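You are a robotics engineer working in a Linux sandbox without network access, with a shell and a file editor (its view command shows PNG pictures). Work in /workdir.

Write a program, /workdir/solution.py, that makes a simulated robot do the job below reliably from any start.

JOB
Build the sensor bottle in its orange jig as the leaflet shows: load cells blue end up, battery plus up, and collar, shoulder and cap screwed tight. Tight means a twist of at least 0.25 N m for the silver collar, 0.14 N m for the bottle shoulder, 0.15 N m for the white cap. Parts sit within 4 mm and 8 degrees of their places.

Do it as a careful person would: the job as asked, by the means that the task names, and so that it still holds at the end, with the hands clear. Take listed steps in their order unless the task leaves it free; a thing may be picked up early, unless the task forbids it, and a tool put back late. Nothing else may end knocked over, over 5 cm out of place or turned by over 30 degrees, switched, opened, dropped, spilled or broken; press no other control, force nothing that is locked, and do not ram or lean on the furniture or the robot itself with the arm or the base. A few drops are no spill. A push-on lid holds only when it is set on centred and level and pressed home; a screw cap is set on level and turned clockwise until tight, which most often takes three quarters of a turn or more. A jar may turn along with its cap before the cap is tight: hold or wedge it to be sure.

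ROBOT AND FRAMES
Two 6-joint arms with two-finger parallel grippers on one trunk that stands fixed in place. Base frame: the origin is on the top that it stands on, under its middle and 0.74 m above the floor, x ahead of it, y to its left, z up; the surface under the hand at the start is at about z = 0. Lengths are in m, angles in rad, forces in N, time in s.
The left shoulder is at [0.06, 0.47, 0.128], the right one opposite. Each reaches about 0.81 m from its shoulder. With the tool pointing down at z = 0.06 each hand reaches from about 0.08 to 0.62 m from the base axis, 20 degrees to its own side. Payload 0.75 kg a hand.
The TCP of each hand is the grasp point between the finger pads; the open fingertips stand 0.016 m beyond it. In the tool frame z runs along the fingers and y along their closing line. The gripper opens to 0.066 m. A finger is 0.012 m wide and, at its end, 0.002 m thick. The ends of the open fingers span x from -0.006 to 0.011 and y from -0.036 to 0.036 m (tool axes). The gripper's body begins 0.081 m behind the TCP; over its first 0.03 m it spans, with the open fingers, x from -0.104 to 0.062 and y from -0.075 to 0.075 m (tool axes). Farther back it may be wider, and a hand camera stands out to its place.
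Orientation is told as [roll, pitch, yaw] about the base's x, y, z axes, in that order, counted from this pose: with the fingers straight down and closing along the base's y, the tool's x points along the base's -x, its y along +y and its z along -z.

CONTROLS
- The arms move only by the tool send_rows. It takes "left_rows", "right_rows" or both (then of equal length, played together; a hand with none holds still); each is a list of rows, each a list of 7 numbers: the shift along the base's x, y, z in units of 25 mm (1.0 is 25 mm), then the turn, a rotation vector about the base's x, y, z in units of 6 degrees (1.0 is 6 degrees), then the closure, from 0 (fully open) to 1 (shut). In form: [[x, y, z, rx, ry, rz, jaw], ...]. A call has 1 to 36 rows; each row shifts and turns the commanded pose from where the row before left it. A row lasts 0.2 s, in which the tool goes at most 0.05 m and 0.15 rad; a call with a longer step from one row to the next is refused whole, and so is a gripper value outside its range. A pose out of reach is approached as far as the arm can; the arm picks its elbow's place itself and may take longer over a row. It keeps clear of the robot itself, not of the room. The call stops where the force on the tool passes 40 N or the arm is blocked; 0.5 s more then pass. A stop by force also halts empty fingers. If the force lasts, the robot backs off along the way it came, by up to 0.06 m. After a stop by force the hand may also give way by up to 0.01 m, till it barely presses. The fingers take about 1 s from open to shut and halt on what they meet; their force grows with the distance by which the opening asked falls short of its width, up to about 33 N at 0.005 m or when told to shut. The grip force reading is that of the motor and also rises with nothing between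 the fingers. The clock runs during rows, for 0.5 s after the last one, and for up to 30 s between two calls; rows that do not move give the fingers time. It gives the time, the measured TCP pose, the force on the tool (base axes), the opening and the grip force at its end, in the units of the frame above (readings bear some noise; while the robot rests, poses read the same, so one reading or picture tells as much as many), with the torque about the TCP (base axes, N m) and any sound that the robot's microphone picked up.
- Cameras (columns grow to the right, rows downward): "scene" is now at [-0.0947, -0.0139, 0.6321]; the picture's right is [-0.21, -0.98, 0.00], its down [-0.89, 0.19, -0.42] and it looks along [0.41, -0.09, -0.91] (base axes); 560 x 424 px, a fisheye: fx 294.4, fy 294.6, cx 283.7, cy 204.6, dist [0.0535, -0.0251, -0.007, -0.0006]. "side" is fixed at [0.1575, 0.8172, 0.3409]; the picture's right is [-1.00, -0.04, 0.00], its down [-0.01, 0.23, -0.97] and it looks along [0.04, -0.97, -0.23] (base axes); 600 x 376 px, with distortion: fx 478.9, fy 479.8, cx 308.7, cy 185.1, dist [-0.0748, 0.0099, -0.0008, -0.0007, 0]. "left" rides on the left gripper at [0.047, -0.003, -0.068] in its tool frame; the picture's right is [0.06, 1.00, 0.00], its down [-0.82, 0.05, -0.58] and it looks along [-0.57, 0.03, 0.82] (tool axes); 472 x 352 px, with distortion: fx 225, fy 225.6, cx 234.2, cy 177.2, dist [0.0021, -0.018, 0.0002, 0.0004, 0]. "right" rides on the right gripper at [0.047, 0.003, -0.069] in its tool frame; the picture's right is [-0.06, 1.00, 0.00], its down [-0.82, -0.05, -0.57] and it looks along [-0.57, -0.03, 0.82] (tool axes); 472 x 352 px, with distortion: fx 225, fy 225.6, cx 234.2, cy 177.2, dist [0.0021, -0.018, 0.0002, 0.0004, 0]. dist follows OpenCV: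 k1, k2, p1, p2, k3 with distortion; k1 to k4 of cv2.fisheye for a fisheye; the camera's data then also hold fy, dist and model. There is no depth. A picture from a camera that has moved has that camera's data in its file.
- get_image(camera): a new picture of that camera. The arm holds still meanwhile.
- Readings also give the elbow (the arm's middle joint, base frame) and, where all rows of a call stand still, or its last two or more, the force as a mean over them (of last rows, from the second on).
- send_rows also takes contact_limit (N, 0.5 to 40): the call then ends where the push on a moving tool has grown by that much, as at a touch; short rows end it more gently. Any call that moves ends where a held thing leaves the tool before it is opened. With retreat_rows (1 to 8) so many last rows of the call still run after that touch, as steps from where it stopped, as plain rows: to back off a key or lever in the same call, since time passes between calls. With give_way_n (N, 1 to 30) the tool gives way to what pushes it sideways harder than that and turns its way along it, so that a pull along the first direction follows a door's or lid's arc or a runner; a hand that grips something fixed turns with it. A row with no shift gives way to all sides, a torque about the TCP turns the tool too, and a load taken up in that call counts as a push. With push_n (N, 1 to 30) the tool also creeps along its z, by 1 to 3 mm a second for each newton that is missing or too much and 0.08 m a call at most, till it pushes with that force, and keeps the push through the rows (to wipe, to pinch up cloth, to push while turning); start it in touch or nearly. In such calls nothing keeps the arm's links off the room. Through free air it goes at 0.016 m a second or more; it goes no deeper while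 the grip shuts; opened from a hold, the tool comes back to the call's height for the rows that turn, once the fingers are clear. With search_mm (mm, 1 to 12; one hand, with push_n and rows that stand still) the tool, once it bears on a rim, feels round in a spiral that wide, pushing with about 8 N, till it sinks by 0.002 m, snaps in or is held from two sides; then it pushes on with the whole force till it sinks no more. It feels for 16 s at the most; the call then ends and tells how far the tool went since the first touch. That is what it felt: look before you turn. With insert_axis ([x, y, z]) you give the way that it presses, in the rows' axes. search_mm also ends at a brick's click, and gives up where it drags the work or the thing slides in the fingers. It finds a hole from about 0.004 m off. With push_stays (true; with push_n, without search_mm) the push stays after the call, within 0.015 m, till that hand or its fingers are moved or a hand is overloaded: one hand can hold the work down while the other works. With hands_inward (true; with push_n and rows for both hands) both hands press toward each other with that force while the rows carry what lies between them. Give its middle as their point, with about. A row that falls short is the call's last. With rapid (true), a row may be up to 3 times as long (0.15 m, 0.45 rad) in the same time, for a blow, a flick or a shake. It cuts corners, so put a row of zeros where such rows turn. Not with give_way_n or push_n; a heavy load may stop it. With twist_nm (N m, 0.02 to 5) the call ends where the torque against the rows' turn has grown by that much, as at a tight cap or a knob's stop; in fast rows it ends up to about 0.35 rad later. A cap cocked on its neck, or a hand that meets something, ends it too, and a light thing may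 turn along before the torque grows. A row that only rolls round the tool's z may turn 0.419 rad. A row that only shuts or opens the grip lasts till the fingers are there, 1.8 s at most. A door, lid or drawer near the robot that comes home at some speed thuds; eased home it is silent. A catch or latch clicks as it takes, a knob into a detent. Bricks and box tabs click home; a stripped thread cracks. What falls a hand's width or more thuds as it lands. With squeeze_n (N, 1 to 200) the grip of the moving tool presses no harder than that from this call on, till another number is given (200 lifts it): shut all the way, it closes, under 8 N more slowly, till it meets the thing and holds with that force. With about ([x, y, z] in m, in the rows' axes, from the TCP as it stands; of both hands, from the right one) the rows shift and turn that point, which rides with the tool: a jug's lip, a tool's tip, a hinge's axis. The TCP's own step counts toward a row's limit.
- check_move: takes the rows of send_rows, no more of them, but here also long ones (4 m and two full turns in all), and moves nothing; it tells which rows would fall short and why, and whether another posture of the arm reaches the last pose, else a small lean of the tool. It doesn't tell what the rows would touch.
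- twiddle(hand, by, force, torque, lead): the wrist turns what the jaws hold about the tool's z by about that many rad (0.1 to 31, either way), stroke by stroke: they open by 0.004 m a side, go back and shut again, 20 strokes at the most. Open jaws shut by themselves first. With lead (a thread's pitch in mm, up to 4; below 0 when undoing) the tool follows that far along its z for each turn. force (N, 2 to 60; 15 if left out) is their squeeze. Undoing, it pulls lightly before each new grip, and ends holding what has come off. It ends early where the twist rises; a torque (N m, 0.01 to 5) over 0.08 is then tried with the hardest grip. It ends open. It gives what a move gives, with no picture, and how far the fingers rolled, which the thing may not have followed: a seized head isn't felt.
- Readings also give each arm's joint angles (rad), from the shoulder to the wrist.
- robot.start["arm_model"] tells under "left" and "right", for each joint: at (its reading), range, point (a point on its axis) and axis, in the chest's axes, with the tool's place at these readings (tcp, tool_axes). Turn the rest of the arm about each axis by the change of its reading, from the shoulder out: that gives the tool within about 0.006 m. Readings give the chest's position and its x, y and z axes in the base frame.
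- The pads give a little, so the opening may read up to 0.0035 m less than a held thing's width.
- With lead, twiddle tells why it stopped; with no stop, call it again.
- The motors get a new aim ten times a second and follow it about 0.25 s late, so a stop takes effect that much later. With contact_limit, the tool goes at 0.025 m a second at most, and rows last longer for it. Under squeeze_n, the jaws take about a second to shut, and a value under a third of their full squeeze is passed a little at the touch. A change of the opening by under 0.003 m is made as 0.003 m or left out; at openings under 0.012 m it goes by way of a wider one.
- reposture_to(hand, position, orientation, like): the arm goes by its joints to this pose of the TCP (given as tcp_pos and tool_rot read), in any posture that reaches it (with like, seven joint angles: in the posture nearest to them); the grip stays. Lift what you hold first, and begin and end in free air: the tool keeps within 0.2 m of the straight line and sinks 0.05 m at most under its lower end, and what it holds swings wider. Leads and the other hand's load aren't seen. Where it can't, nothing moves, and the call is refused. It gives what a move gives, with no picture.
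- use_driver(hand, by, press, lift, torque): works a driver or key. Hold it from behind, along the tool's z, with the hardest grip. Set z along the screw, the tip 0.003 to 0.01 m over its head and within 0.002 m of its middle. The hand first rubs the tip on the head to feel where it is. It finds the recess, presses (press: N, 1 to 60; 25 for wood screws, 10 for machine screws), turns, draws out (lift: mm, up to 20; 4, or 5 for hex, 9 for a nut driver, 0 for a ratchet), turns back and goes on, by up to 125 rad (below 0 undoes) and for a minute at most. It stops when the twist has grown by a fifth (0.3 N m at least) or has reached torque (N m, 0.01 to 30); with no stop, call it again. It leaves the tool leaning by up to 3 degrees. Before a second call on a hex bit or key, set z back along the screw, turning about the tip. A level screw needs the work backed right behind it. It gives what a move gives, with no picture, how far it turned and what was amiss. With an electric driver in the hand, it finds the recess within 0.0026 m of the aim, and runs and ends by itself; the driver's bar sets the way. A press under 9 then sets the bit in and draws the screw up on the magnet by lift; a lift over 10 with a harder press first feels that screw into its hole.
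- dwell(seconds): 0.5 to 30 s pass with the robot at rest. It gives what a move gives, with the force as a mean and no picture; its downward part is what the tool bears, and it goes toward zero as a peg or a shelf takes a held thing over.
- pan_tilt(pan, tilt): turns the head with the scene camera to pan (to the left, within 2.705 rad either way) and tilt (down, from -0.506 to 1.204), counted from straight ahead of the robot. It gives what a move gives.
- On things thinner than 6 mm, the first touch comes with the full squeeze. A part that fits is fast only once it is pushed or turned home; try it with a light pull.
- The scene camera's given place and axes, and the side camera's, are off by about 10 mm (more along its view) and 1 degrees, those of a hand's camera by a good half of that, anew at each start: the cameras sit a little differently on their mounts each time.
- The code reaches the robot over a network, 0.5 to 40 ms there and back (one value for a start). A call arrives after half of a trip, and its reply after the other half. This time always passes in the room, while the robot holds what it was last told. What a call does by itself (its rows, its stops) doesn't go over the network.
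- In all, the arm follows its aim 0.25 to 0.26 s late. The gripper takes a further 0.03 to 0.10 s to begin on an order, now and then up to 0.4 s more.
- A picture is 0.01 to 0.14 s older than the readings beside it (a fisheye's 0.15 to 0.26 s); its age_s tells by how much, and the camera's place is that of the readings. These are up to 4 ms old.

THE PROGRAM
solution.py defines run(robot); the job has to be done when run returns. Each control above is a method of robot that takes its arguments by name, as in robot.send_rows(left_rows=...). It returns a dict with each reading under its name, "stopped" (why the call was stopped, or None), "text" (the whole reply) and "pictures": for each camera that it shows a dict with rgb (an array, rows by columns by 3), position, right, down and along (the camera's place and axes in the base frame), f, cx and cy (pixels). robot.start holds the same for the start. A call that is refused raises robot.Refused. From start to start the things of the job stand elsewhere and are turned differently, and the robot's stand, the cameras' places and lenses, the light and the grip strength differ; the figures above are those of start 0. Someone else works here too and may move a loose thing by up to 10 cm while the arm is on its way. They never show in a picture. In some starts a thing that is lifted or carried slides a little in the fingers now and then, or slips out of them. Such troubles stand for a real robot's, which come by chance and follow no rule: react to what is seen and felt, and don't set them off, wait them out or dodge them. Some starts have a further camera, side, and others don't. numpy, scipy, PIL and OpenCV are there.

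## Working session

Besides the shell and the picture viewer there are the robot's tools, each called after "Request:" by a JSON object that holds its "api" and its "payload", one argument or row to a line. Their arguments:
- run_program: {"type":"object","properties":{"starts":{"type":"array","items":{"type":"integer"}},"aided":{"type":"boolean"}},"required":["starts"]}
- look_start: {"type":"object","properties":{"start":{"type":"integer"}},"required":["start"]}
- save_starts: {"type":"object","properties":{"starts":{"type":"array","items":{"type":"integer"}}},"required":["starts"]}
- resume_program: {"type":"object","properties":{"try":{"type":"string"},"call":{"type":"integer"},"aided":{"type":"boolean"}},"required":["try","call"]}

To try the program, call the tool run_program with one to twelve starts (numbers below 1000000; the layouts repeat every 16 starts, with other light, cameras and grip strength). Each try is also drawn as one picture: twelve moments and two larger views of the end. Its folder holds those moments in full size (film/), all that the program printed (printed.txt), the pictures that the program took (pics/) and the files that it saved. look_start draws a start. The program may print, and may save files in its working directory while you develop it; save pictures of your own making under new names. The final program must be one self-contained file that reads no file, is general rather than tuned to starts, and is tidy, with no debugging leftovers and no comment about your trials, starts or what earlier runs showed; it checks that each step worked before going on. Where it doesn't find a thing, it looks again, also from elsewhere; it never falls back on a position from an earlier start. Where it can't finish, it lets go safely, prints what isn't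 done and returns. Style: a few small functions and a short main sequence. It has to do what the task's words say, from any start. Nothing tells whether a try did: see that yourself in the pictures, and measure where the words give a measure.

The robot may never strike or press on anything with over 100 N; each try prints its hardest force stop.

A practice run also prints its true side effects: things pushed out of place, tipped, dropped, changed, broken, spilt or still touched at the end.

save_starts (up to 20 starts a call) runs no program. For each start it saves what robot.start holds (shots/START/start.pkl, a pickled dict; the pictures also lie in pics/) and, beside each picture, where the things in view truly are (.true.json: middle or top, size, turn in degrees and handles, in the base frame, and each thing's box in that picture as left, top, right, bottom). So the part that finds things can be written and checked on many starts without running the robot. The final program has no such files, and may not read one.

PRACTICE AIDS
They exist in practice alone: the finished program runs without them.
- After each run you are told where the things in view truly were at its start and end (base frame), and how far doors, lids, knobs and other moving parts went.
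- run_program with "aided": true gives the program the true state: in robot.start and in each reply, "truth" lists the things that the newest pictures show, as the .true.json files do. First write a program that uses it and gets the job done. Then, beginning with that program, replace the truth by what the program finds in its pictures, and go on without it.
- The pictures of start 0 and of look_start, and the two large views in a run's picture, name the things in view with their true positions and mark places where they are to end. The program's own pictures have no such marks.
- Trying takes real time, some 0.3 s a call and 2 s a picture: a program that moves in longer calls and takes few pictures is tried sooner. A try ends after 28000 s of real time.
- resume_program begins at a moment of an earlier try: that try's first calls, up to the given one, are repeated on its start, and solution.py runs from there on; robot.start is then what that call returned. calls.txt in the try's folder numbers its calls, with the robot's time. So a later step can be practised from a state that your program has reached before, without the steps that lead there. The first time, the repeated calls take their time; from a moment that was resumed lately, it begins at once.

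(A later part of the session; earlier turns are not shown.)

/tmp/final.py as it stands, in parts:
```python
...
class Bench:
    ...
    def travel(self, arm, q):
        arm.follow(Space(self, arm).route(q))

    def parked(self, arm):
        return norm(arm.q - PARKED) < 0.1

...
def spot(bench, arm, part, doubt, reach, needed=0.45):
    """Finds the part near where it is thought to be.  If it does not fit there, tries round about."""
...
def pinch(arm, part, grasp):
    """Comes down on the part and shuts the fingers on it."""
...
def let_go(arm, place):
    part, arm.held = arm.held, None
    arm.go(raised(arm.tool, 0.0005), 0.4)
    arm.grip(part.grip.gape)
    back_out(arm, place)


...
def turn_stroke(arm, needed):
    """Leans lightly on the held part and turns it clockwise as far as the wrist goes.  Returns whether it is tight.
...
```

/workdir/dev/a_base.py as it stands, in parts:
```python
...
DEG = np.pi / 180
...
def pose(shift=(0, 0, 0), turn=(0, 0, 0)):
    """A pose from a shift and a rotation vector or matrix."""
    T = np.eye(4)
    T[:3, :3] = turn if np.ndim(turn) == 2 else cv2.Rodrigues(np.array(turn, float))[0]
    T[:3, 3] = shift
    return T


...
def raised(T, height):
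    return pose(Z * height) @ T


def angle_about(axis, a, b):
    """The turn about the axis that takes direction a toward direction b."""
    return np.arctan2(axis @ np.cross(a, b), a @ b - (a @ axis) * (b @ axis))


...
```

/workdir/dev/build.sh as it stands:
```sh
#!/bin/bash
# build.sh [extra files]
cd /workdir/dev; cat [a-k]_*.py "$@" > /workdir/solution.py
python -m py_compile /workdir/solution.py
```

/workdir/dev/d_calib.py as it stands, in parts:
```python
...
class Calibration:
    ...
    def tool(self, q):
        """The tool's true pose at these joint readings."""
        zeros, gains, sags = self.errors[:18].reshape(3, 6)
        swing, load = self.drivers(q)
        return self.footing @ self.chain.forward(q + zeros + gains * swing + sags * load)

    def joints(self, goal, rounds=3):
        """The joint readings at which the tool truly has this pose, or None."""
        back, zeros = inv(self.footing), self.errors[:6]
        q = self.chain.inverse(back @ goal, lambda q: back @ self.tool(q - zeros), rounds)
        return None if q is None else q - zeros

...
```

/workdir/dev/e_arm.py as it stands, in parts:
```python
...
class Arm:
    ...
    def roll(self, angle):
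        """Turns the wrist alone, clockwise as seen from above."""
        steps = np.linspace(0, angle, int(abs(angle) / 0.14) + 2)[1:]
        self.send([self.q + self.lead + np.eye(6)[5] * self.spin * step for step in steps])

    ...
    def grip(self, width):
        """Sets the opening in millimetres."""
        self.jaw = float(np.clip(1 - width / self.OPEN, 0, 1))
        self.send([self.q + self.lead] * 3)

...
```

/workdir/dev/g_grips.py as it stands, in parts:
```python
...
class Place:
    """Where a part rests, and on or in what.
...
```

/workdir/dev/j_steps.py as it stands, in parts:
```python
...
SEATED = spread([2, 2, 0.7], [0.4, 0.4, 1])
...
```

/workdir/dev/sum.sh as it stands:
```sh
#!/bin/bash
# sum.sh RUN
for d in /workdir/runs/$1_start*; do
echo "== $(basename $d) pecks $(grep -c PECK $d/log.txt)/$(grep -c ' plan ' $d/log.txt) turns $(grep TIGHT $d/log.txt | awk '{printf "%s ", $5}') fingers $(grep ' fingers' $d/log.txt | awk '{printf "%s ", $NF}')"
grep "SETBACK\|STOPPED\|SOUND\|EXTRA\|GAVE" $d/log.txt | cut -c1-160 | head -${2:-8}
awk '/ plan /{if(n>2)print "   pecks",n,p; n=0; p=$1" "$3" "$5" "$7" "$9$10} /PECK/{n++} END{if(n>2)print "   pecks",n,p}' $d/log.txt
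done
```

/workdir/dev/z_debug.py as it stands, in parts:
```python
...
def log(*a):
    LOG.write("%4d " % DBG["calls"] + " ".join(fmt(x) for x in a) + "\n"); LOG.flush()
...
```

Request:
{"api": "run_program", "payload": {
  "starts": [106,107,108,109,110,111,112,113,114,115]
}}

```text
start 106: the program ran to its end; ended at 1837 s after 1617 calls; force stops 0; side effects: none; picture: runs/052_start106/film.png
truly, at the start (base frame, m): load cell middle [0.275, 0.328, 0.038], turned 0.0 degrees; black grip pad middle [0.331, 0.327, 0.051], turned 180.0 degrees; load cell middle [0.275, 0.273, 0.038], turned 0.0 degrees; black grip pad middle [0.331, 0.272, 0.051], turned 180.0 degrees; load cell middle [0.275, 0.218, 0.038], turned 0.0 degrees; black grip pad middle [0.331, 0.217, 0.051], turned 180.0 degrees; load cell middle [0.275, 0.163, 0.038], turned 0.0 degrees; black grip pad middle [0.331, 0.162, 0.051], turned 180.0 degrees; brass weight middle [0.37, -0.075, 0.062], turned -90.0 degrees; purple sensor board middle [0.336, -0.184, 0.007], turned 43.0 degrees; yellow battery middle [0.463, -0.046, 0.011], turned 69.0 degrees; teal light ring middle [0.179, -0.153, 0.005], turned 25.0 degrees; silver collar middle [0.148, -0.011, 0.015], turned 15.0 degrees; bottle shoulder middle [0.457, 0.066, 0.025], turned 10.0 degrees; white cap middle [0.427, -0.128, 0.009], turned -178.0 degrees; oscilloscope scale knob middle [0.559, -0.495, 0.115], turned to 0.0 degrees (shut 0.0, open 270.0)
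truly, at the end (base frame, m): load cell middle [0.321, 0.03, 0.058], turned -1.0 degrees; black grip pad middle [0.331, 0.029, 0.072], turned -2.0 degrees; load cell middle [0.306, 0.047, 0.058], turned -91.0 degrees; black grip pad middle [0.306, 0.055, 0.072], turned 88.0 degrees; load cell middle [0.305, 0.014, 0.058], turned -91.0 degrees; black grip pad middle [0.28, 0.031, 0.072], turned 179.0 degrees; load cell middle [0.289, 0.03, 0.058], turned 179.0 degrees; black grip pad middle [0.304, 0.004, 0.072], turned -91.0 degrees; brass weight middle [0.305, 0.03, 0.082], turned -78.0 degrees; purple sensor board middle [0.306, 0.03, 0.147], turned 67.0 degrees; yellow battery middle [0.306, 0.03, 0.153], turned 99.0 degrees; teal light ring middle [0.306, 0.03, 0.186], turned 38.0 degrees; silver collar middle [0.305, 0.03, 0.131], turned 18.0 degrees; bottle shoulder middle [0.305, 0.03, 0.163], turned -97.0 degrees; white cap middle [0.305, 0.03, 0.199], turned 163.0 degrees; oscilloscope scale knob middle [0.559, -0.495, 0.115], turned to 0.0 degrees (shut 0.0, open 270.0)
truly, parts that move: oscilloscope scale knob turns from 0 (shut) to 270 (open) degrees: 0 at the start, 0 to 0 on the way, 0 at the end

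start 107: the program ran to its end; ended at 2110 s after 2136 calls; force stops 0; side effects: none; picture: runs/052_start107/film.png
truly, at the start (base frame, m): load cell middle [0.225, 0.277, 0.038], turned 0.0 degrees; black grip pad middle [0.281, 0.277, 0.051], turned 180.0 degrees; load cell middle [0.225, 0.222, 0.038], turned 0.0 degrees; black grip pad middle [0.281, 0.222, 0.051], turned 180.0 degrees; load cell middle [0.225, 0.167, 0.038], turned 0.0 degrees; black grip pad middle [0.281, 0.167, 0.051], turned 180.0 degrees; load cell middle [0.225, 0.112, 0.038], turned 0.0 degrees; black grip pad middle [0.281, 0.112, 0.051], turned 180.0 degrees; brass weight middle [0.32, -0.125, 0.062], turned -90.0 degrees; purple sensor board middle [0.329, -0.352, 0.007], turned -30.0 degrees; yellow battery middle [0.419, -0.192, 0.011], turned -85.0 degrees; teal light ring middle [0.308, -0.27, 0.005], turned 10.0 degrees; silver collar middle [0.389, -0.056, 0.015], turned -80.0 degrees; bottle shoulder middle [0.154, -0.055, 0.025], turned 12.0 degrees; white cap middle [0.233, -0.416, 0.009], turned -82.0 degrees; bottle frame middle [0.255, -0.02, 0.066], turned -90.0 degrees
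truly, at the end (base frame, m): load cell middle [0.271, -0.02, 0.058], turned 0.0 degrees; black grip pad middle [0.281, -0.02, 0.072], turned -1.0 degrees; load cell middle [0.238, -0.02, 0.058], turned 180.0 degrees; black grip pad middle [0.229, -0.02, 0.072], turned 179.0 degrees; load cell middle [0.255, -0.003, 0.058], turned -90.0 degrees; black grip pad middle [0.255, 0.006, 0.072], turned 89.0 degrees; load cell middle [0.255, -0.036, 0.058], turned 90.0 degrees; black grip pad middle [0.255, -0.046, 0.072], turned -91.0 degrees; brass weight middle [0.255, -0.02, 0.082], turned -72.0 degrees; purple sensor board middle [0.256, -0.02, 0.147], turned 13.0 degrees; yellow battery middle [0.256, -0.021, 0.153], turned -128.0 degrees; teal light ring middle [0.255, -0.02, 0.186], turned 36.0 degrees; silver collar middle [0.255, -0.02, 0.131], turned -78.0 degrees; bottle shoulder middle [0.255, -0.02, 0.163], turned -3.0 degrees; white cap middle [0.255, -0.02, 0.199], turned -33.0 degrees; oscilloscope scale knob middle [0.509, -0.545, 0.115], turned to 0.0 degrees (shut 0.0, open 270.0)
truly, parts that move: oscilloscope scale knob turns from 0 (shut) to 270 (open) degrees: 0 at the start, 0 to 0 on the way, 0 at the end; oscilloscope power button slides from 0 (shut) to 2 (open) mm: -0 at the start, -0 to -0 on the way, -0 at the end; oscilloscope level knob turns from 0 (shut) to 270 (open) degrees: 0 at the start, 0 to 0 on the way, 0 at the end

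start 108: the program ran to its end; ended at 1610 s after 1407 calls; force stops 0; side effects: none; picture: runs/052_start108/film.png
truly, at the start (base frame, m): load cell middle [0.225, 0.328, 0.038], turned 0.0 degrees; black grip pad middle [0.281, 0.327, 0.051], turned 180.0 degrees; load cell middle [0.225, 0.273, 0.038], turned 0.0 degrees; black grip pad middle [0.281, 0.272, 0.051], turned 180.0 degrees; load cell middle [0.225, 0.218, 0.038], turned 0.0 degrees; black grip pad middle [0.281, 0.217, 0.051], turned 180.0 degrees; load cell middle [0.225, 0.163, 0.038], turned 0.0 degrees; black grip pad middle [0.281, 0.162, 0.051], turned 180.0 degrees; brass weight middle [0.32, -0.075, 0.062], turned -90.0 degrees; purple sensor board middle [0.291, -0.162, 0.007], turned -94.0 degrees; yellow battery middle [0.202, -0.102, 0.011], turned -147.0 degrees; teal light ring middle [0.24, -0.33, 0.005], turned 12.0 degrees; silver collar middle [0.113, 0.148, 0.015], turned 52.0 degrees; bottle shoulder middle [0.097, -0.017, 0.025], turned 130.0 degrees; white cap middle [0.15, -0.156, 0.009], turned -171.0 degrees; oscilloscope scale knob middle [0.509, -0.495, 0.115], turned to 0.0 degrees (shut 0.0, open 270.0)
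truly, at the end (base frame, m): load cell middle [0.272, 0.03, 0.058], turned -1.0 degrees; black grip pad middle [0.281, 0.029, 0.072], turned -2.0 degrees; load cell middle [0.254, 0.013, 0.058], turned -91.0 degrees; black grip pad middle [0.255, 0.055, 0.072], turned 88.0 degrees; load cell middle [0.239, 0.03, 0.058], turned 179.0 degrees; black grip pad middle [0.255, 0.004, 0.072], turned -91.0 degrees; load cell middle [0.255, 0.047, 0.058], turned -91.0 degrees; black grip pad middle [0.229, 0.031, 0.072], turned 178.0 degrees; brass weight middle [0.255, 0.03, 0.082], turned -96.0 degrees; purple sensor board middle [0.255, 0.029, 0.147], turned -60.0 degrees; yellow battery middle [0.255, 0.029, 0.153], turned -164.0 degrees; teal light ring middle [0.255, 0.03, 0.185], turned 131.0 degrees; silver collar middle [0.255, 0.03, 0.131], turned 29.0 degrees; bottle shoulder middle [0.255, 0.03, 0.163], turned 165.0 degrees; white cap middle [0.255, 0.03, 0.198], turned 135.0 degrees; oscilloscope scale knob middle [0.509, -0.495, 0.115], turned to 0.0 degrees (shut 0.0, open 270.0)
truly, parts that move: oscilloscope scale knob turns from 0 (shut) to 270 (open) degrees: 0 at the start, 0 to 0 on the way, 0 at the end; oscilloscope power button slides from 0 (shut) to 2 (open) mm: -0 at the start, -0 to -0 on the way, -0 at the end

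start 109: the program ran to its end; ended at 1624 s after 1441 calls; force stops 0; side effects: none; picture: runs/052_start109/film.png
truly, at the start (base frame, m): load cell middle [0.225, 0.277, 0.038], turned 0.0 degrees; black grip pad middle [0.281, 0.277, 0.051], turned 180.0 degrees; load cell middle [0.225, 0.222, 0.038], turned 0.0 degrees; black grip pad middle [0.281, 0.222, 0.051], turned 180.0 degrees; load cell middle [0.225, 0.167, 0.038], turned 0.0 degrees; black grip pad middle [0.281, 0.167, 0.051], turned 180.0 degrees; load cell middle [0.225, 0.112, 0.038], turned 0.0 degrees; black grip pad middle [0.281, 0.112, 0.051], turned 180.0 degrees; brass weight middle [0.32, -0.125, 0.062], turned -90.0 degrees; purple sensor board middle [0.438, -0.371, 0.007], turned -126.0 degrees; yellow battery middle [0.16, 0.022, 0.011], turned -5.0 degrees; teal light ring middle [0.37, -0.064, 0.005], turned 116.0 degrees; silver collar middle [0.377, 0.038, 0.015], turned -53.0 degrees; bottle shoulder middle [0.17, -0.107, 0.025], turned 25.0 degrees; white cap middle [0.257, -0.143, 0.009], turned -19.0 degrees; bottle frame middle [0.255, -0.02, 0.066], turned -90.0 degrees
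truly, at the end (base frame, m): load cell middle [0.271, -0.02, 0.058], turned 0.0 degrees; black grip pad middle [0.281, -0.02, 0.072], turned -1.0 degrees; load cell middle [0.238, -0.02, 0.058], turned 180.0 degrees; black grip pad middle [0.229, -0.02, 0.072], turned 180.0 degrees; load cell middle [0.255, -0.003, 0.058], turned -90.0 degrees; black grip pad middle [0.255, 0.006, 0.072], turned 90.0 degrees; load cell middle [0.255, -0.036, 0.058], turned 90.0 degrees; black grip pad middle [0.255, -0.046, 0.072], turned -90.0 degrees; brass weight middle [0.255, -0.02, 0.082], turned -57.0 degrees; purple sensor board middle [0.254, -0.02, 0.147], turned -117.0 degrees; yellow battery middle [0.254, -0.019, 0.153], turned 10.0 degrees; teal light ring middle [0.255, -0.019, 0.186], turned 162.0 degrees; silver collar middle [0.255, -0.02, 0.131], turned -81.0 degrees; bottle shoulder middle [0.255, -0.02, 0.163], turned 86.0 degrees; white cap middle [0.255, -0.02, 0.198], turned 48.0 degrees; oscilloscope scale knob middle [0.509, -0.545, 0.115], turned to 0.0 degrees (shut 0.0, open 270.0)
truly, parts that move: oscilloscope scale knob turns from 0 (shut) to 270 (open) degrees: 0 at the start, 0 to 0 on the way, 0 at the end; oscilloscope power button slides from 0 (shut) to 2 (open) mm: -0 at the start, -0 to -0 on the way, -0 at the end

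start 110: the program ran to its end; ended at 1530 s after 1350 calls; force stops 0; side effects: none; picture: runs/052_start110/film.png
truly, at the start (base frame, m): load cell middle [0.125, 0.277, 0.038], turned 0.0 degrees; black grip pad middle [0.181, 0.277, 0.051], turned 180.0 degrees; load cell middle [0.125, 0.222, 0.038], turned 0.0 degrees; black grip pad middle [0.181, 0.222, 0.051], turned 180.0 degrees; load cell middle [0.125, 0.167, 0.038], turned 0.0 degrees; black grip pad middle [0.181, 0.167, 0.051], turned 180.0 degrees; load cell middle [0.125, 0.112, 0.038], turned 0.0 degrees; black grip pad middle [0.181, 0.112, 0.051], turned 180.0 degrees; brass weight middle [0.22, -0.125, 0.062], turned -90.0 degrees; purple sensor board middle [0.124, -0.317, 0.007], turned 20.0 degrees; yellow battery middle [-0.003, -0.129, 0.011], turned 165.0 degrees; teal light ring middle [0.284, -0.254, 0.005], turned -75.0 degrees; silver collar middle [0.313, 0.062, 0.015], turned 108.0 degrees; bottle shoulder middle [-0.073, -0.176, 0.025], turned -41.0 degrees; white cap middle [-0.064, -0.322, 0.009], turned -86.0 degrees; bottle leaflet middle [0.481, 0.038, 0.133], turned -91.0 degrees
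truly, at the end (base frame, m): load cell middle [0.155, -0.037, 0.058], turned -91.0 degrees; black grip pad middle [0.181, -0.021, 0.072], turned -2.0 degrees; load cell middle [0.171, -0.02, 0.058], turned -1.0 degrees; black grip pad middle [0.156, 0.006, 0.072], turned 89.0 degrees; load cell middle [0.155, -0.004, 0.058], turned -91.0 degrees; black grip pad middle [0.154, -0.046, 0.072], turned -92.0 degrees; load cell middle [0.138, -0.02, 0.058], turned -1.0 degrees; black grip pad middle [0.129, -0.02, 0.072], turned 179.0 degrees; brass weight middle [0.155, -0.02, 0.082], turned -76.0 degrees; purple sensor board middle [0.156, -0.021, 0.147], turned -95.0 degrees; yellow battery middle [0.155, -0.02, 0.153], turned 156.0 degrees; teal light ring middle [0.155, -0.02, 0.186], turned -48.0 degrees; silver collar middle [0.155, -0.02, 0.131], turned 80.0 degrees; bottle shoulder middle [0.155, -0.02, 0.163], turned -82.0 degrees; white cap middle [0.155, -0.02, 0.198], turned -141.0 degrees; oscilloscope scale knob middle [0.409, -0.545, 0.115], turned to 0.0 degrees (shut 0.0, open 270.0)
truly, parts that move: oscilloscope scale knob turns from 0 (shut) to 270 (open) degrees: 0 at the start, 0 to 0 on the way, 0 at the end; oscilloscope power button slides from 0 (shut) to 2 (open) mm: -0 at the start, -0 to -0 on the way, -0 at the end

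start 111: the program ran to its end; ended at 1580 s after 1387 calls; force stops 0; side effects: none; picture: runs/052_start111/film.png
truly, at the start (base frame, m): load cell middle [0.175, 0.328, 0.038], turned 0.0 degrees; black grip pad middle [0.231, 0.327, 0.051], turned 180.0 degrees; load cell middle [0.175, 0.273, 0.038], turned 0.0 degrees; black grip pad middle [0.231, 0.272, 0.051], turned 180.0 degrees; load cell middle [0.175, 0.218, 0.038], turned 0.0 degrees; black grip pad middle [0.231, 0.217, 0.051], turned 180.0 degrees; load cell middle [0.175, 0.163, 0.038], turned 0.0 degrees; black grip pad middle [0.231, 0.162, 0.051], turned 180.0 degrees; brass weight middle [0.27, -0.075, 0.062], turned -90.0 degrees; purple sensor board middle [0.056, -0.319, 0.007], turned 96.0 degrees; yellow battery middle [0.364, -0.153, 0.011], turned -69.0 degrees; teal light ring middle [0.253, -0.319, 0.005], turned 147.0 degrees; silver collar middle [0.122, -0.106, 0.015], turned -143.0 degrees; bottle shoulder middle [-0.057, -0.153, 0.025], turned 114.0 degrees; white cap middle [0.108, 0.038, 0.009], turned -142.0 degrees; oscilloscope scale knob middle [0.459, -0.495, 0.115], turned to 0.0 degrees (shut 0.0, open 270.0)
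truly, at the end (base frame, m): load cell middle [0.189, 0.03, 0.058], turned 180.0 degrees; black grip pad middle [0.231, 0.03, 0.072], turned -1.0 degrees; load cell middle [0.222, 0.03, 0.058], turned 0.0 degrees; black grip pad middle [0.205, 0.004, 0.072], turned -91.0 degrees; load cell middle [0.205, 0.013, 0.058], turned -90.0 degrees; black grip pad middle [0.205, 0.056, 0.072], turned 90.0 degrees; load cell middle [0.205, 0.046, 0.058], turned -90.0 degrees; black grip pad middle [0.179, 0.03, 0.072], turned 179.0 degrees; brass weight middle [0.205, 0.03, 0.082], turned -72.0 degrees; purple sensor board middle [0.205, 0.029, 0.147], turned -70.0 degrees; yellow battery middle [0.205, 0.029, 0.153], turned -103.0 degrees; teal light ring middle [0.205, 0.029, 0.186], turned 148.0 degrees; silver collar middle [0.205, 0.03, 0.131], turned -154.0 degrees; bottle shoulder middle [0.205, 0.03, 0.163], turned -61.0 degrees; white cap middle [0.205, 0.03, 0.198], turned -124.0 degrees; oscilloscope scale knob middle [0.459, -0.495, 0.115], turned to 0.0 degrees (shut 0.0, open 270.0)
truly, parts that move: oscilloscope scale knob turns from 0 (shut) to 270 (open) degrees: 0 at the start, 0 to 0 on the way, 0 at the end; oscilloscope power button slides from 0 (shut) to 2 (open) mm: -0 at the start, -0 to -0 on the way, -0 at the end; oscilloscope level knob turns from 0 (shut) to 270 (open) degrees: 0 at the start, 0 to 0 on the way, 0 at the end

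start 112: the program ran to its end; ended at 1665 s after 1441 calls; force stops 0; side effects: none; picture: runs/052_start112/film.png
truly, at the start (base frame, m): load cell middle [0.225, 0.278, 0.038], turned 0.0 degrees; black grip pad middle [0.281, 0.277, 0.051], turned 180.0 degrees; load cell middle [0.225, 0.223, 0.038], turned 0.0 degrees; black grip pad middle [0.281, 0.222, 0.051], turned 180.0 degrees; load cell middle [0.225, 0.168, 0.038], turned 0.0 degrees; black grip pad middle [0.281, 0.168, 0.051], turned 180.0 degrees; load cell middle [0.225, 0.113, 0.038], turned 0.0 degrees; black grip pad middle [0.281, 0.112, 0.051], turned 180.0 degrees; brass weight middle [0.32, -0.125, 0.062], turned -90.0 degrees; purple sensor board middle [0.304, -0.31, 0.007], turned -175.0 degrees; yellow battery middle [0.205, -0.256, 0.011], turned 74.0 degrees; teal light ring middle [0.118, -0.112, 0.005], turned 56.0 degrees; silver collar middle [0.147, 0.007, 0.015], turned 7.0 degrees; bottle shoulder middle [0.362, -0.014, 0.025], turned 66.0 degrees; white cap middle [0.192, -0.125, 0.009], turned -129.0 degrees; bottle frame middle [0.255, -0.02, 0.066], turned -90.0 degrees
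truly, at the end (base frame, m): load cell middle [0.239, -0.02, 0.058], turned 179.0 degrees; black grip pad middle [0.281, -0.021, 0.072], turned -1.0 degrees; load cell middle [0.272, -0.02, 0.058], turned -1.0 degrees; black grip pad middle [0.256, 0.006, 0.072], turned 89.0 degrees; load cell middle [0.255, -0.004, 0.058], turned -91.0 degrees; black grip pad middle [0.229, -0.019, 0.072], turned 179.0 degrees; load cell middle [0.255, -0.036, 0.058], turned 89.0 degrees; black grip pad middle [0.255, -0.046, 0.072], turned -90.0 degrees; brass weight middle [0.255, -0.02, 0.082], turned -74.0 degrees; purple sensor board middle [0.256, -0.02, 0.147], turned -130.0 degrees; yellow battery middle [0.256, -0.02, 0.153], turned 61.0 degrees; teal light ring middle [0.255, -0.02, 0.186], turned 42.0 degrees; silver collar middle [0.255, -0.02, 0.131], turned -83.0 degrees; bottle shoulder middle [0.255, -0.02, 0.163], turned -122.0 degrees; white cap middle [0.255, -0.02, 0.198], turned 177.0 degrees; oscilloscope scale knob middle [0.509, -0.545, 0.115], turned to 0.0 degrees (shut 0.0, open 270.0)
truly, parts that move: oscilloscope scale knob turns from 0 (shut) to 270 (open) degrees: 0 at the start, 0 to 0 on the way, 0 at the end

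start 113: the program ran to its end; ended at 1632 s after 1407 calls; force stops 0; side effects: none; picture: runs/052_start113/film.png
truly, at the start (base frame, m): load cell middle [0.225, 0.278, 0.038], turned 0.0 degrees; black grip pad middle [0.281, 0.277, 0.051], turned 180.0 degrees; load cell middle [0.225, 0.223, 0.038], turned 0.0 degrees; black grip pad middle [0.281, 0.222, 0.051], turned 180.0 degrees; load cell middle [0.225, 0.168, 0.038], turned 0.0 degrees; black grip pad middle [0.281, 0.168, 0.051], turned 180.0 degrees; load cell middle [0.225, 0.113, 0.038], turned 0.0 degrees; black grip pad middle [0.281, 0.112, 0.051], turned 180.0 degrees; brass weight middle [0.32, -0.125, 0.062], turned -90.0 degrees; purple sensor board middle [0.381, 0.012, 0.007], turned 135.0 degrees; yellow battery middle [0.397, -0.059, 0.011], turned -1.0 degrees; teal light ring middle [0.106, -0.047, 0.005], turned -2.0 degrees; silver collar middle [0.023, -0.248, 0.015], turned 31.0 degrees; bottle shoulder middle [0.269, -0.312, 0.025], turned -138.0 degrees; white cap middle [0.185, -0.118, 0.009], turned 29.0 degrees; bottle frame middle [0.255, -0.02, 0.066], turned -90.0 degrees
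truly, at the end (base frame, m): load cell middle [0.239, -0.02, 0.058], turned 179.0 degrees; black grip pad middle [0.281, -0.02, 0.072], turned -1.0 degrees; load cell middle [0.272, -0.02, 0.058], turned -1.0 degrees; black grip pad middle [0.256, 0.006, 0.072], turned 90.0 degrees; load cell middle [0.255, -0.004, 0.058], turned -91.0 degrees; black grip pad middle [0.23, -0.019, 0.072], turned 179.0 degrees; load cell middle [0.255, -0.037, 0.058], turned 89.0 degrees; black grip pad middle [0.255, -0.046, 0.072], turned -91.0 degrees; brass weight middle [0.255, -0.02, 0.082], turned -62.0 degrees; purple sensor board middle [0.256, -0.02, 0.147], turned 131.0 degrees; yellow battery middle [0.256, -0.02, 0.153], turned -6.0 degrees; teal light ring middle [0.255, -0.02, 0.185], turned -34.0 degrees; silver collar middle [0.255, -0.02, 0.131], turned -30.0 degrees; bottle shoulder middle [0.255, -0.02, 0.163], turned -24.0 degrees; white cap middle [0.255, -0.02, 0.198], turned -175.0 degrees; oscilloscope scale knob middle [0.509, -0.545, 0.115], turned to 0.0 degrees (shut 0.0, open 270.0)
truly, parts that move: oscilloscope scale knob turns from 0 (shut) to 270 (open) degrees: 0 at the start, 0 to 0 on the way, 0 at the end; oscilloscope power button slides from 0 (shut) to 2 (open) mm: -0 at the start, -0 to -0 on the way, -0 at the end

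start 114: the program ran to its end; ended at 1533 s after 1363 calls; force stops 0; side effects: none; picture: runs/052_start114/film.png
truly, at the start (base frame, m): load cell middle [0.225, 0.378, 0.038], turned 0.0 degrees; black grip pad middle [0.281, 0.378, 0.051], turned 180.0 degrees; load cell middle [0.225, 0.323, 0.038], turned 0.0 degrees; black grip pad middle [0.281, 0.322, 0.051], turned 180.0 degrees; load cell middle [0.225, 0.268, 0.038], turned 0.0 degrees; black grip pad middle [0.281, 0.268, 0.051], turned 180.0 degrees; load cell middle [0.225, 0.213, 0.038], turned 0.0 degrees; black grip pad middle [0.281, 0.212, 0.051], turned 180.0 degrees; brass weight middle [0.32, -0.025, 0.062], turned -90.0 degrees; purple sensor board middle [0.089, -0.09, 0.007], turned -52.0 degrees; yellow battery middle [0.294, -0.14, 0.011], turned -60.0 degrees; teal light ring middle [0.237, -0.089, 0.005], turned 83.0 degrees; silver collar middle [0.129, 0.051, 0.015], turned -132.0 degrees; bottle shoulder middle [0.159, -0.324, 0.025], turned -63.0 degrees; white cap middle [0.452, -0.103, 0.009], turned 63.0 degrees; oscilloscope time knob middle [0.504, -0.486, 0.115], turned to 0.0 degrees (shut 0.0, open 270.0)
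truly, at the end (base frame, m): load cell middle [0.272, 0.079, 0.058], turned 0.0 degrees; black grip pad middle [0.255, 0.105, 0.072], turned 90.0 degrees; load cell middle [0.239, 0.08, 0.058], turned 180.0 degrees; black grip pad middle [0.281, 0.079, 0.072], turned 0.0 degrees; load cell middle [0.256, 0.063, 0.058], turned -90.0 degrees; black grip pad middle [0.255, 0.054, 0.072], turned -91.0 degrees; load cell middle [0.256, 0.096, 0.058], turned -90.0 degrees; black grip pad middle [0.23, 0.08, 0.072], turned 180.0 degrees; brass weight middle [0.256, 0.08, 0.082], turned -124.0 degrees; purple sensor board middle [0.256, 0.08, 0.147], turned 7.0 degrees; teal light ring middle [0.254, 0.08, 0.185], turned 102.0 degrees; silver collar middle [0.255, 0.08, 0.131], turned 133.0 degrees; bottle shoulder middle [0.255, 0.08, 0.162], turned 46.0 degrees; white cap middle [0.255, 0.08, 0.198], turned 87.0 degrees; oscilloscope time knob middle [0.504, -0.486, 0.115], turned to 0.0 degrees (shut 0.0, open 270.0); oscilloscope scale knob middle [0.509, -0.445, 0.115], turned to 0.0 degrees (shut 0.0, open 270.0)
truly, parts that move: oscilloscope time knob turns from 0 (shut) to 270 (open) degrees: 0 at the start, 0 to 0 on the way, 0 at the end; oscilloscope scale knob turns from 0 (shut) to 270 (open) degrees: 0 at the start, 0 to 0 on the way, 0 at the end; oscilloscope level knob turns from 0 (shut) to 270 (open) degrees: 0 at the start, 0 to 0 on the way, 0 at the end; oscilloscope power button slides from 0 (shut) to 2 (open) mm: -0 at the start, -0 to -0 on the way, -0 at the end

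start 115: the program ran to its end; ended at 1646 s after 1463 calls; force stops 0; side effects: none; picture: runs/052_start115/film.png
truly, at the start (base frame, m): load cell middle [0.275, 0.177, 0.038], turned 0.0 degrees; black grip pad middle [0.331, 0.177, 0.051], turned 180.0 degrees; load cell middle [0.275, 0.122, 0.038], turned 0.0 degrees; black grip pad middle [0.331, 0.122, 0.051], turned 180.0 degrees; load cell middle [0.275, 0.067, 0.038], turned 0.0 degrees; black grip pad middle [0.331, 0.067, 0.051], turned 180.0 degrees; load cell middle [0.275, 0.012, 0.038], turned 0.0 degrees; black grip pad middle [0.331, 0.012, 0.051], turned 180.0 degrees; brass weight middle [0.37, -0.225, 0.062], turned -90.0 degrees; purple sensor board middle [0.154, -0.132, 0.007], turned -48.0 degrees; yellow battery middle [0.431, -0.204, 0.011], turned -153.0 degrees; teal light ring middle [0.254, -0.551, 0.005], turned -116.0 degrees; silver collar middle [0.425, -0.053, 0.015], turned -146.0 degrees; bottle shoulder middle [0.263, -0.436, 0.025], turned -138.0 degrees; white cap middle [0.272, -0.231, 0.009], turned 132.0 degrees; bottle frame middle [0.305, -0.12, 0.066], turned -90.0 degrees
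truly, at the end (base frame, m): load cell middle [0.305, -0.104, 0.058], turned -91.0 degrees; black grip pad middle [0.28, -0.119, 0.072], turned 179.0 degrees; load cell middle [0.289, -0.12, 0.058], turned -1.0 degrees; black grip pad middle [0.306, -0.095, 0.072], turned 89.0 degrees; load cell middle [0.304, -0.137, 0.058], turned 89.0 degrees; black grip pad middle [0.331, -0.121, 0.072], turned -2.0 degrees; load cell middle [0.321, -0.121, 0.058], turned -1.0 degrees; black grip pad middle [0.304, -0.146, 0.072], turned -92.0 degrees; brass weight middle [0.305, -0.12, 0.082], turned -61.0 degrees; purple sensor board middle [0.305, -0.121, 0.147], turned -49.0 degrees; yellow battery middle [0.305, -0.121, 0.153], turned -154.0 degrees; teal light ring middle [0.305, -0.121, 0.185], turned -43.0 degrees; silver collar middle [0.305, -0.12, 0.131], turned 119.0 degrees; bottle shoulder middle [0.305, -0.12, 0.162], turned -48.0 degrees; white cap middle [0.305, -0.12, 0.198], turned 139.0 degrees; oscilloscope scale knob middle [0.559, -0.645, 0.115], turned to 0.0 degrees (shut 0.0, open 270.0)
truly, parts that move: oscilloscope scale knob turns from 0 (shut) to 270 (open) degrees: 0 at the start, 0 to 0 on the way, 0 at the end; oscilloscope level knob turns from 0 (shut) to 270 (open) degrees: 0 at the start, 0 to 0 on the way, 0 at the end
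```

```bash
cd /workdir; cat runs/052_*/printed.txt | head; python - <<'E'
import glob,cv2,numpy as np,os
# the battery's seat check in start 114: hand pictures with the most yellow, last ones
fs=sorted([f for f in glob.glob('runs/052_start114/pics/*.png') if 'scene' not in f and 'side' not in f],key=lambda f:int(os.path.basename(f).split('_')[0]))
def yellow(f):
    im=cv2.imread(f).astype(int); b,g,r=im[...,0],im[...,1],im[...,2]
    return ((r>140)&(g>110)&(b<0.5*g)).sum()
ys=[yellow(f) for f in fs]
idx=[i for i,y in enumerate(ys) if y>250 and i>len(fs)*0.55]
print([(os.path.basename(fs[i]),ys[i]) for i in idx])
pick=[fs[i] for i in idx[-4:]]+fs[-2:]
ims=[cv2.putText(np.ascontiguousarray(cv2.imread(f)[::-1,::-1]),os.path.basename(f),(5,15),0,.5,(0,0,255),1) for f in pick]
cv2.imwrite('/tmp/p.png',np.vstack([np.hstack(ims[:3]),np.hstack(ims[3:6])]))
E
```

```text
[('520_left.png', np.int64(443)), ('527_left.png', np.int64(6106)), ('529_left.png', np.int64(5092)), ('540_left.png', np.int64(578)), ('545_left.png', np.int64(317)), ('569_left.png', np.int64(323)), ('811_left.png', np.int64(457)), ('825_left.png', np.int64(285)), ('841_left.png', np.int64(403)), ('857_right.png', np.int64(362)), ('859_right.png', np.int64(316)), ('870_right.png', np.int64(551)), ('873_right.png', np.int64(512)), ('909_right.png', np.int64(583)), ('964_left.png', np.int64(802)), ('969_left.png', np.int64(2004)), ('984_left.png', np.int64(289)), ('987_left.png', np.int64(359)), ('1014_left.png', np.int64(418)), ('1021_left.png', np.int64(273)), ('1173_left.png', np.int64(593)), ('1175_left.png', np.int64(375)), ('1205_left.png', np.int64(381))]
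```

View /tmp/p.png

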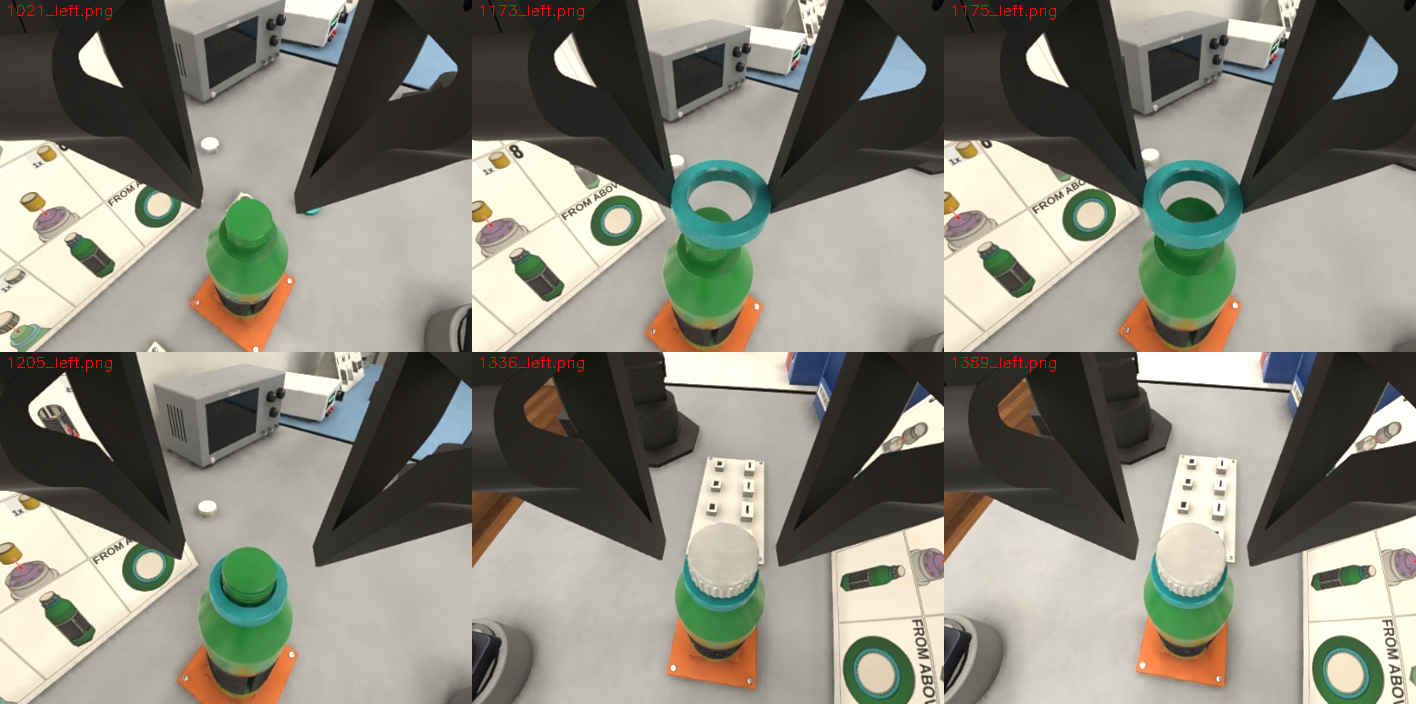

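```bash
cd /workdir; python - <<'E'
import glob,cv2,numpy as np,os
pick=['runs/052_start114/pics/%s.png'%n for n in ('873_right','909_right','987_left')]
ims=[cv2.putText(np.ascontiguousarray(cv2.imread(f)[::-1,::-1]),os.path.basename(f),(5,15),0,.5,(0,0,255),1) for f in pick]
cv2.imwrite('/tmp/p.png',np.hstack(ims))
E
```

```text
(no output)
```

View /tmp/p.png

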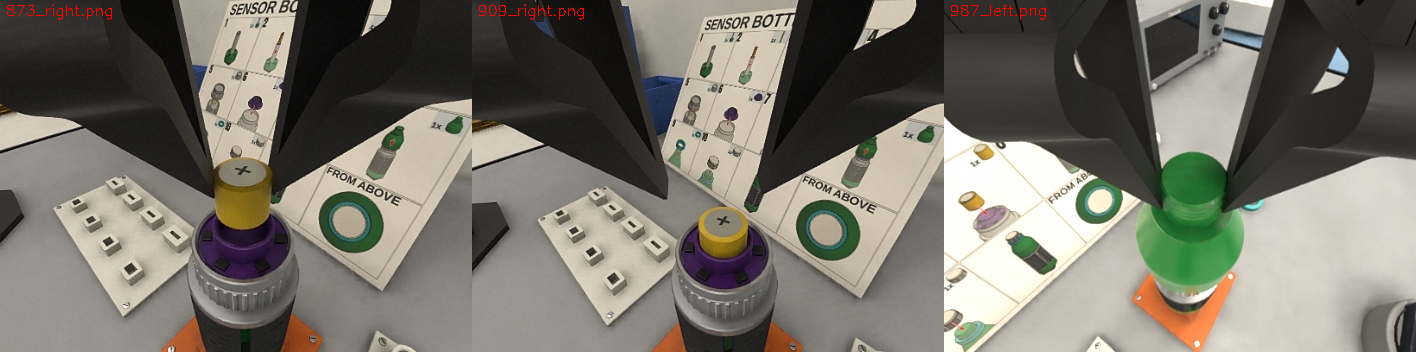

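```bash
cd /workdir/dev; cat > t12.py <<'E'

_tighten = tighten
def tighten(bench, part):
    _tighten(bench, part)
    arm = [a for a in bench.arms if not bench.parked(a)][0]
    q = arm.joints(raised(part.T, 0.02) @ part.grip.grasps[0])
    bench.travel(arm, np.r_[q[:5], 0])
    spot(bench, arm, part, SEATED, 6)
    part.T = pose(part.T[:3, 3])
    pinch(arm, part, pose(turn=Z * angle_about(Z, Y, arm.tool[:3, 1])) @ part.grip.grasps[0])
    tw = []
    for i in range(36):
        arm.roll(-2 * DEG); tw.append(arm.twist)
    log("UNDO", part.kind, np.round(np.array(tw) * 100).astype(int))
    turn_stroke(arm, part.place.twist)
    let_go(arm, Place(part.T, 0))
    part.T = raised(part.place.T, -part.place.sink)
E
./build.sh z_debug.py t12.py
```

```text
(no output)
```

Request:
{"api": "run_program", "payload": {
  "starts": [107,106],
  "aided": true
}}

```text
start 107: the program ran to its end; ended at 1901 s after 1748 calls; force stops 0; side effects: none; picture: runs/053_start107/film.png
truly, at the start (base frame, m): load cell middle [0.225, 0.277, 0.038], turned 0.0 degrees; black grip pad middle [0.281, 0.277, 0.051], turned 180.0 degrees; load cell middle [0.225, 0.222, 0.038], turned 0.0 degrees; black grip pad middle [0.281, 0.222, 0.051], turned 180.0 degrees; load cell middle [0.225, 0.167, 0.038], turned 0.0 degrees; black grip pad middle [0.281, 0.167, 0.051], turned 180.0 degrees; load cell middle [0.225, 0.112, 0.038], turned 0.0 degrees; black grip pad middle [0.281, 0.112, 0.051], turned 180.0 degrees; brass weight middle [0.32, -0.125, 0.062], turned -90.0 degrees; purple sensor board middle [0.329, -0.352, 0.007], turned -30.0 degrees; yellow battery middle [0.419, -0.192, 0.011], turned -85.0 degrees; teal light ring middle [0.308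, -0.27, 0.005], turned 10.0 degrees; silver collar middle [0.389, -0.056, 0.015], turned -80.0 degrees; bottle shoulder middle [0.154, -0.055, 0.025], turned 12.0 degrees; white cap middle [0.233, -0.416, 0.009], turned -82.0 degrees; bottle frame middle [0.255, -0.02, 0.066], turned -90.0 degrees
truly, at the end (base frame, m): load cell middle [0.238, -0.02, 0.058], turned 179.0 degrees; black grip pad middle [0.281, -0.021, 0.072], turned -2.0 degrees; load cell middle [0.271, -0.021, 0.058], turned -1.0 degrees; black grip pad middle [0.256, 0.005, 0.072], turned 88.0 degrees; load cell middle [0.255, -0.004, 0.058], turned -91.0 degrees; black grip pad middle [0.229, -0.02, 0.072], turned 178.0 degrees; load cell middle [0.254, -0.037, 0.058], turned 89.0 degrees; black grip pad middle [0.254, -0.046, 0.072], turned -91.0 degrees; brass weight middle [0.255, -0.02, 0.082], turned -79.0 degrees; purple sensor board middle [0.256, -0.02, 0.147], turned 21.0 degrees; yellow battery middle [0.256, -0.02, 0.153], turned -132.0 degrees; teal light ring middle [0.256, -0.02, 0.185], turned 27.0 degrees; silver collar middle [0.255, -0.02, 0.131], turned -179.0 degrees; bottle shoulder middle [0.255, -0.02, 0.162], turned 45.0 degrees; white cap middle [0.255, -0.02, 0.198], turned -33.0 degrees; oscilloscope scale knob middle [0.509, -0.545, 0.115], turned to 0.0 degrees (shut 0.0, open 270.0)
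truly, parts that move: oscilloscope scale knob turns from 0 (shut) to 270 (open) degrees: 0 at the start, 0 to 0 on the way, 0 at the end; oscilloscope power button slides from 0 (shut) to 2 (open) mm: -0 at the start, -0 to -0 on the way, -0 at the end; oscilloscope level knob turns from 0 (shut) to 270 (open) degrees: 0 at the start, 0 to 0 on the way, 0 at the end

start 106: the program ran to its end; ended at 1804 s after 1573 calls; force stops 0; side effects: none; picture: runs/053_start106/film.png
truly, at the start (base frame, m): load cell middle [0.275, 0.328, 0.038], turned 0.0 degrees; black grip pad middle [0.331, 0.327, 0.051], turned 180.0 degrees; load cell middle [0.275, 0.273, 0.038], turned 0.0 degrees; black grip pad middle [0.331, 0.272, 0.051], turned 180.0 degrees; load cell middle [0.275, 0.218, 0.038], turned 0.0 degrees; black grip pad middle [0.331, 0.217, 0.051], turned 180.0 degrees; load cell middle [0.275, 0.163, 0.038], turned 0.0 degrees; black grip pad middle [0.331, 0.162, 0.051], turned 180.0 degrees; brass weight middle [0.37, -0.075, 0.062], turned -90.0 degrees; purple sensor board middle [0.336, -0.184, 0.007], turned 43.0 degrees; yellow battery middle [0.463, -0.046, 0.011], turned 69.0 degrees; teal light ring middle [0.179, -0.153, 0.005], turned 25.0 degrees; silver collar middle [0.148, -0.011, 0.015], turned 15.0 degrees; bottle shoulder middle [0.457, 0.066, 0.025], turned 10.0 degrees; white cap middle [0.427, -0.128, 0.009], turned -178.0 degrees; oscilloscope scale knob middle [0.559, -0.495, 0.115], turned to 0.0 degrees (shut 0.0, open 270.0)
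truly, at the end (base frame, m): load cell middle [0.288, 0.031, 0.058], turned 179.0 degrees; black grip pad middle [0.331, 0.029, 0.072], turned 0.0 degrees; load cell middle [0.305, 0.046, 0.058], turned -91.0 degrees; black grip pad middle [0.304, 0.004, 0.072], turned -91.0 degrees; load cell middle [0.304, 0.013, 0.058], turned -91.0 degrees; black grip pad middle [0.279, 0.031, 0.072], turned 179.0 degrees; load cell middle [0.321, 0.03, 0.058], turned -1.0 degrees; black grip pad middle [0.306, 0.056, 0.072], turned 89.0 degrees; brass weight middle [0.305, 0.03, 0.082], turned -74.0 degrees; purple sensor board middle [0.305, 0.03, 0.147], turned 73.0 degrees; yellow battery middle [0.305, 0.03, 0.153], turned 69.0 degrees; teal light ring middle [0.305, 0.031, 0.185], turned 45.0 degrees; silver collar middle [0.305, 0.03, 0.131], turned -63.0 degrees; bottle shoulder middle [0.305, 0.03, 0.162], turned -14.0 degrees; white cap middle [0.305, 0.03, 0.198], turned -166.0 degrees; oscilloscope scale knob middle [0.559, -0.495, 0.115], turned to 0.0 degrees (shut 0.0, open 270.0)
truly, parts that move: oscilloscope scale knob turns from 0 (shut) to 270 (open) degrees: 0 at the start, 0 to 0 on the way, 0 at the end
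```

```bash
cd /workdir; cp dev/old/final_v1.py solution.py; dev/sum.sh 053; for s in 107 106; do grep -B2 "UNDO" runs/053_start$s/log.txt >/dev/null; grep "stroke\|UNDO" runs/053_start$s/log.txt | grep -B1 UNDO | cut -c1-200; done; python - <<'E'
# what took long in 052_start107: gaps between head pictures / hand pictures
import glob,os
fs=sorted(glob.glob('/workdir/runs/052_start107/pics/*.png'),key=lambda f:int(os.path.basename(f).split('_')[0]))
print(' '.join(os.path.basename(f)[:-4].replace('_left','L').replace('_right','R').replace('_scene','S') for f in fs))
E
```

```text
== 053_start106 pecks 18/18 turns 3.04 1.98 2.03  fingers 1.00/241 1.00/235 
 903 SETBACK the shoulder is not where it was [([0.457, 0.066, 0.025], 10.0, 109)]
== 053_start107 pecks 23/19 turns 3.05 2.02 2.03  fingers 0.99/188 1.00/239 3)] 
 524 SETBACK the fingers do not get round the pad [([0.281, 0.167, 0.051], 180.0, 3)]
1087 SETBACK the shoulder has been moved [([0.16, -0.064, 0.025], -21.0, 110)]
   pecks 4 424 pad left t15 direct
   pecks 3 906 board right t0 direct
 808 stroke collar [13 10 13 10 11 14 10  9 10 12 12 11 13 15 15 33 45 55] [253.  -21.1 119.1] [251.6 -21.3 146.3]
 861 UNDO collar [-17 -14 -20 -15 -15 -15  -7 -13  -9 -14 -14 -12  -8 -12 -12 -13 -16  -9 -12 -13 -13 -10 -17 -16 -12 -13 -10 -11  -7 -10 -12 -15  -9 -15 -12 -10]
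--
1369 stroke shoulder [10 12 11 12 12 11 11 13 25 27 27 35 32 28 36 36] [253.  -20.4 124.4] [251.  -21.3 203.2]
1419 UNDO shoulder [-20 -36 -35 -36 -28 -29 -23 -23 -18 -18 -15 -12 -16 -12 -10 -14 -11 -15 -10 -11 -12 -13  -9 -12 -16 -11 -10 -10 -12 -10 -12  -9 -11  -8 -11 -12]
--
1677 stroke cap [12 11 10  9  9 14 12 10  6 12 29 34 41] [253.3 -19.8 192.5] [251.2 -20.3 212.4]
1728 UNDO cap [-14 -23 -25 -16  -9 -15  -9 -15 -10  -8  -9  -9  -7 -10  -7 -10 -12 -11  -7  -7  -6 -13 -10  -7  -8  -9 -12 -11  -8 -10  -9 -10 -11 -11 -10 -12]
 709 stroke collar [14 10 10 17 15 16 13 15 13 14 14 13 15 13 32 45 64] [302.9  30.9 117.8] [303.2  32.6 144.9]
 762 UNDO collar [-14 -49 -28 -36 -26 -20 -18 -13 -15 -17 -17 -13 -17 -16 -14 -13 -13 -17 -16 -12 -15 -14 -10 -15 -17 -10 -14 -15 -10 -13 -13 -13 -15 -12 -15 -12]
--
1184 stroke shoulder [11 11 12 10 15 16 15 24 31 30 31 40 37] [303.1  30.6 125.1] [301.8  31.9 204.2]
1232 UNDO shoulder [-13 -37 -37 -31 -32 -27 -25 -22 -21 -21 -18 -13 -13 -14 -10 -15 -13  -9 -14 -11 -13 -13 -15  -9  -9 -15 -12 -13 -11  -8  -9 -14 -15 -11 -10 -12]
--
1500 stroke cap [ 9 15 15 11 10 13 11 10  7 12 54] [302.7  30.  192.4] [302.1  30.9 210.2]
1553 UNDO cap [-12 -34 -39 -34 -37 -31 -32 -30 -31 -25 -24 -22 -23 -20 -14 -17 -13 -13  -9 -12 -10 -12 -13 -12 -10 -12 -14 -11 -10  -8 -11 -13 -11 -11 -12 -14]
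000S 000L 000R 000_side 008S 011L 014L 017L 020L 024L 029R 032R 036R 040R 043R 049R 053R 067R 073R 102R 111R 115R 117R 132R 134R 149R 157R 162L 166L 179L 182L 196L 205L 208L 210L 226L 228L 240L 250L 254L 260L 273L 277L 293L 303L 306L 311L 326L 330L 348L 361L 382L 395L 409L 424L 443L 456L 471L 484L 498L 519L 521L 535L 552L 570L 584L 598L 614L 628L 644L 656L 677L 692L 709L 711L 725L 740L 756L 768L 779L 796L 814L 826L 838L 852L 868L 885L 890L 905L 920L 934L 950L 970L 991L 1008L 1021L 1034L 1064L 1080L 1088L 1091L 1094L 1097L 1111L 1114L 1136L 1145L 1150R 1155R 1163R 1165R 1194R 1203R 1207L 1212L 1221L 1224L 1226L 1238L 1241L 1253L 1261L 1264L 1267L 1278L 1280L 1291L 1300L 1305S 1308R 1310R 1322R 1325R 1345R 1354R 1357R 1407R 1472R 1523R 1557S 1560R 1565R 1576R 1578R 1601R 1602R 1610R 1614S 1617R 1622R 1635R 1638R 1663R 1671R 1675S 1678R 1680R 1693R 1695R 1715R 1724R 1727R 1740R 1742R 1760R 1769R 1772R 1788R 1790R 1801R 1821R 1829R 1832R 1886R 1935R 1966S 1969R 1971R 1983R 1986R 2010R 2020R 2024S 2027R 2029R 2039R 2041R 2056R 2066R 2069R 2121R 2168R
```

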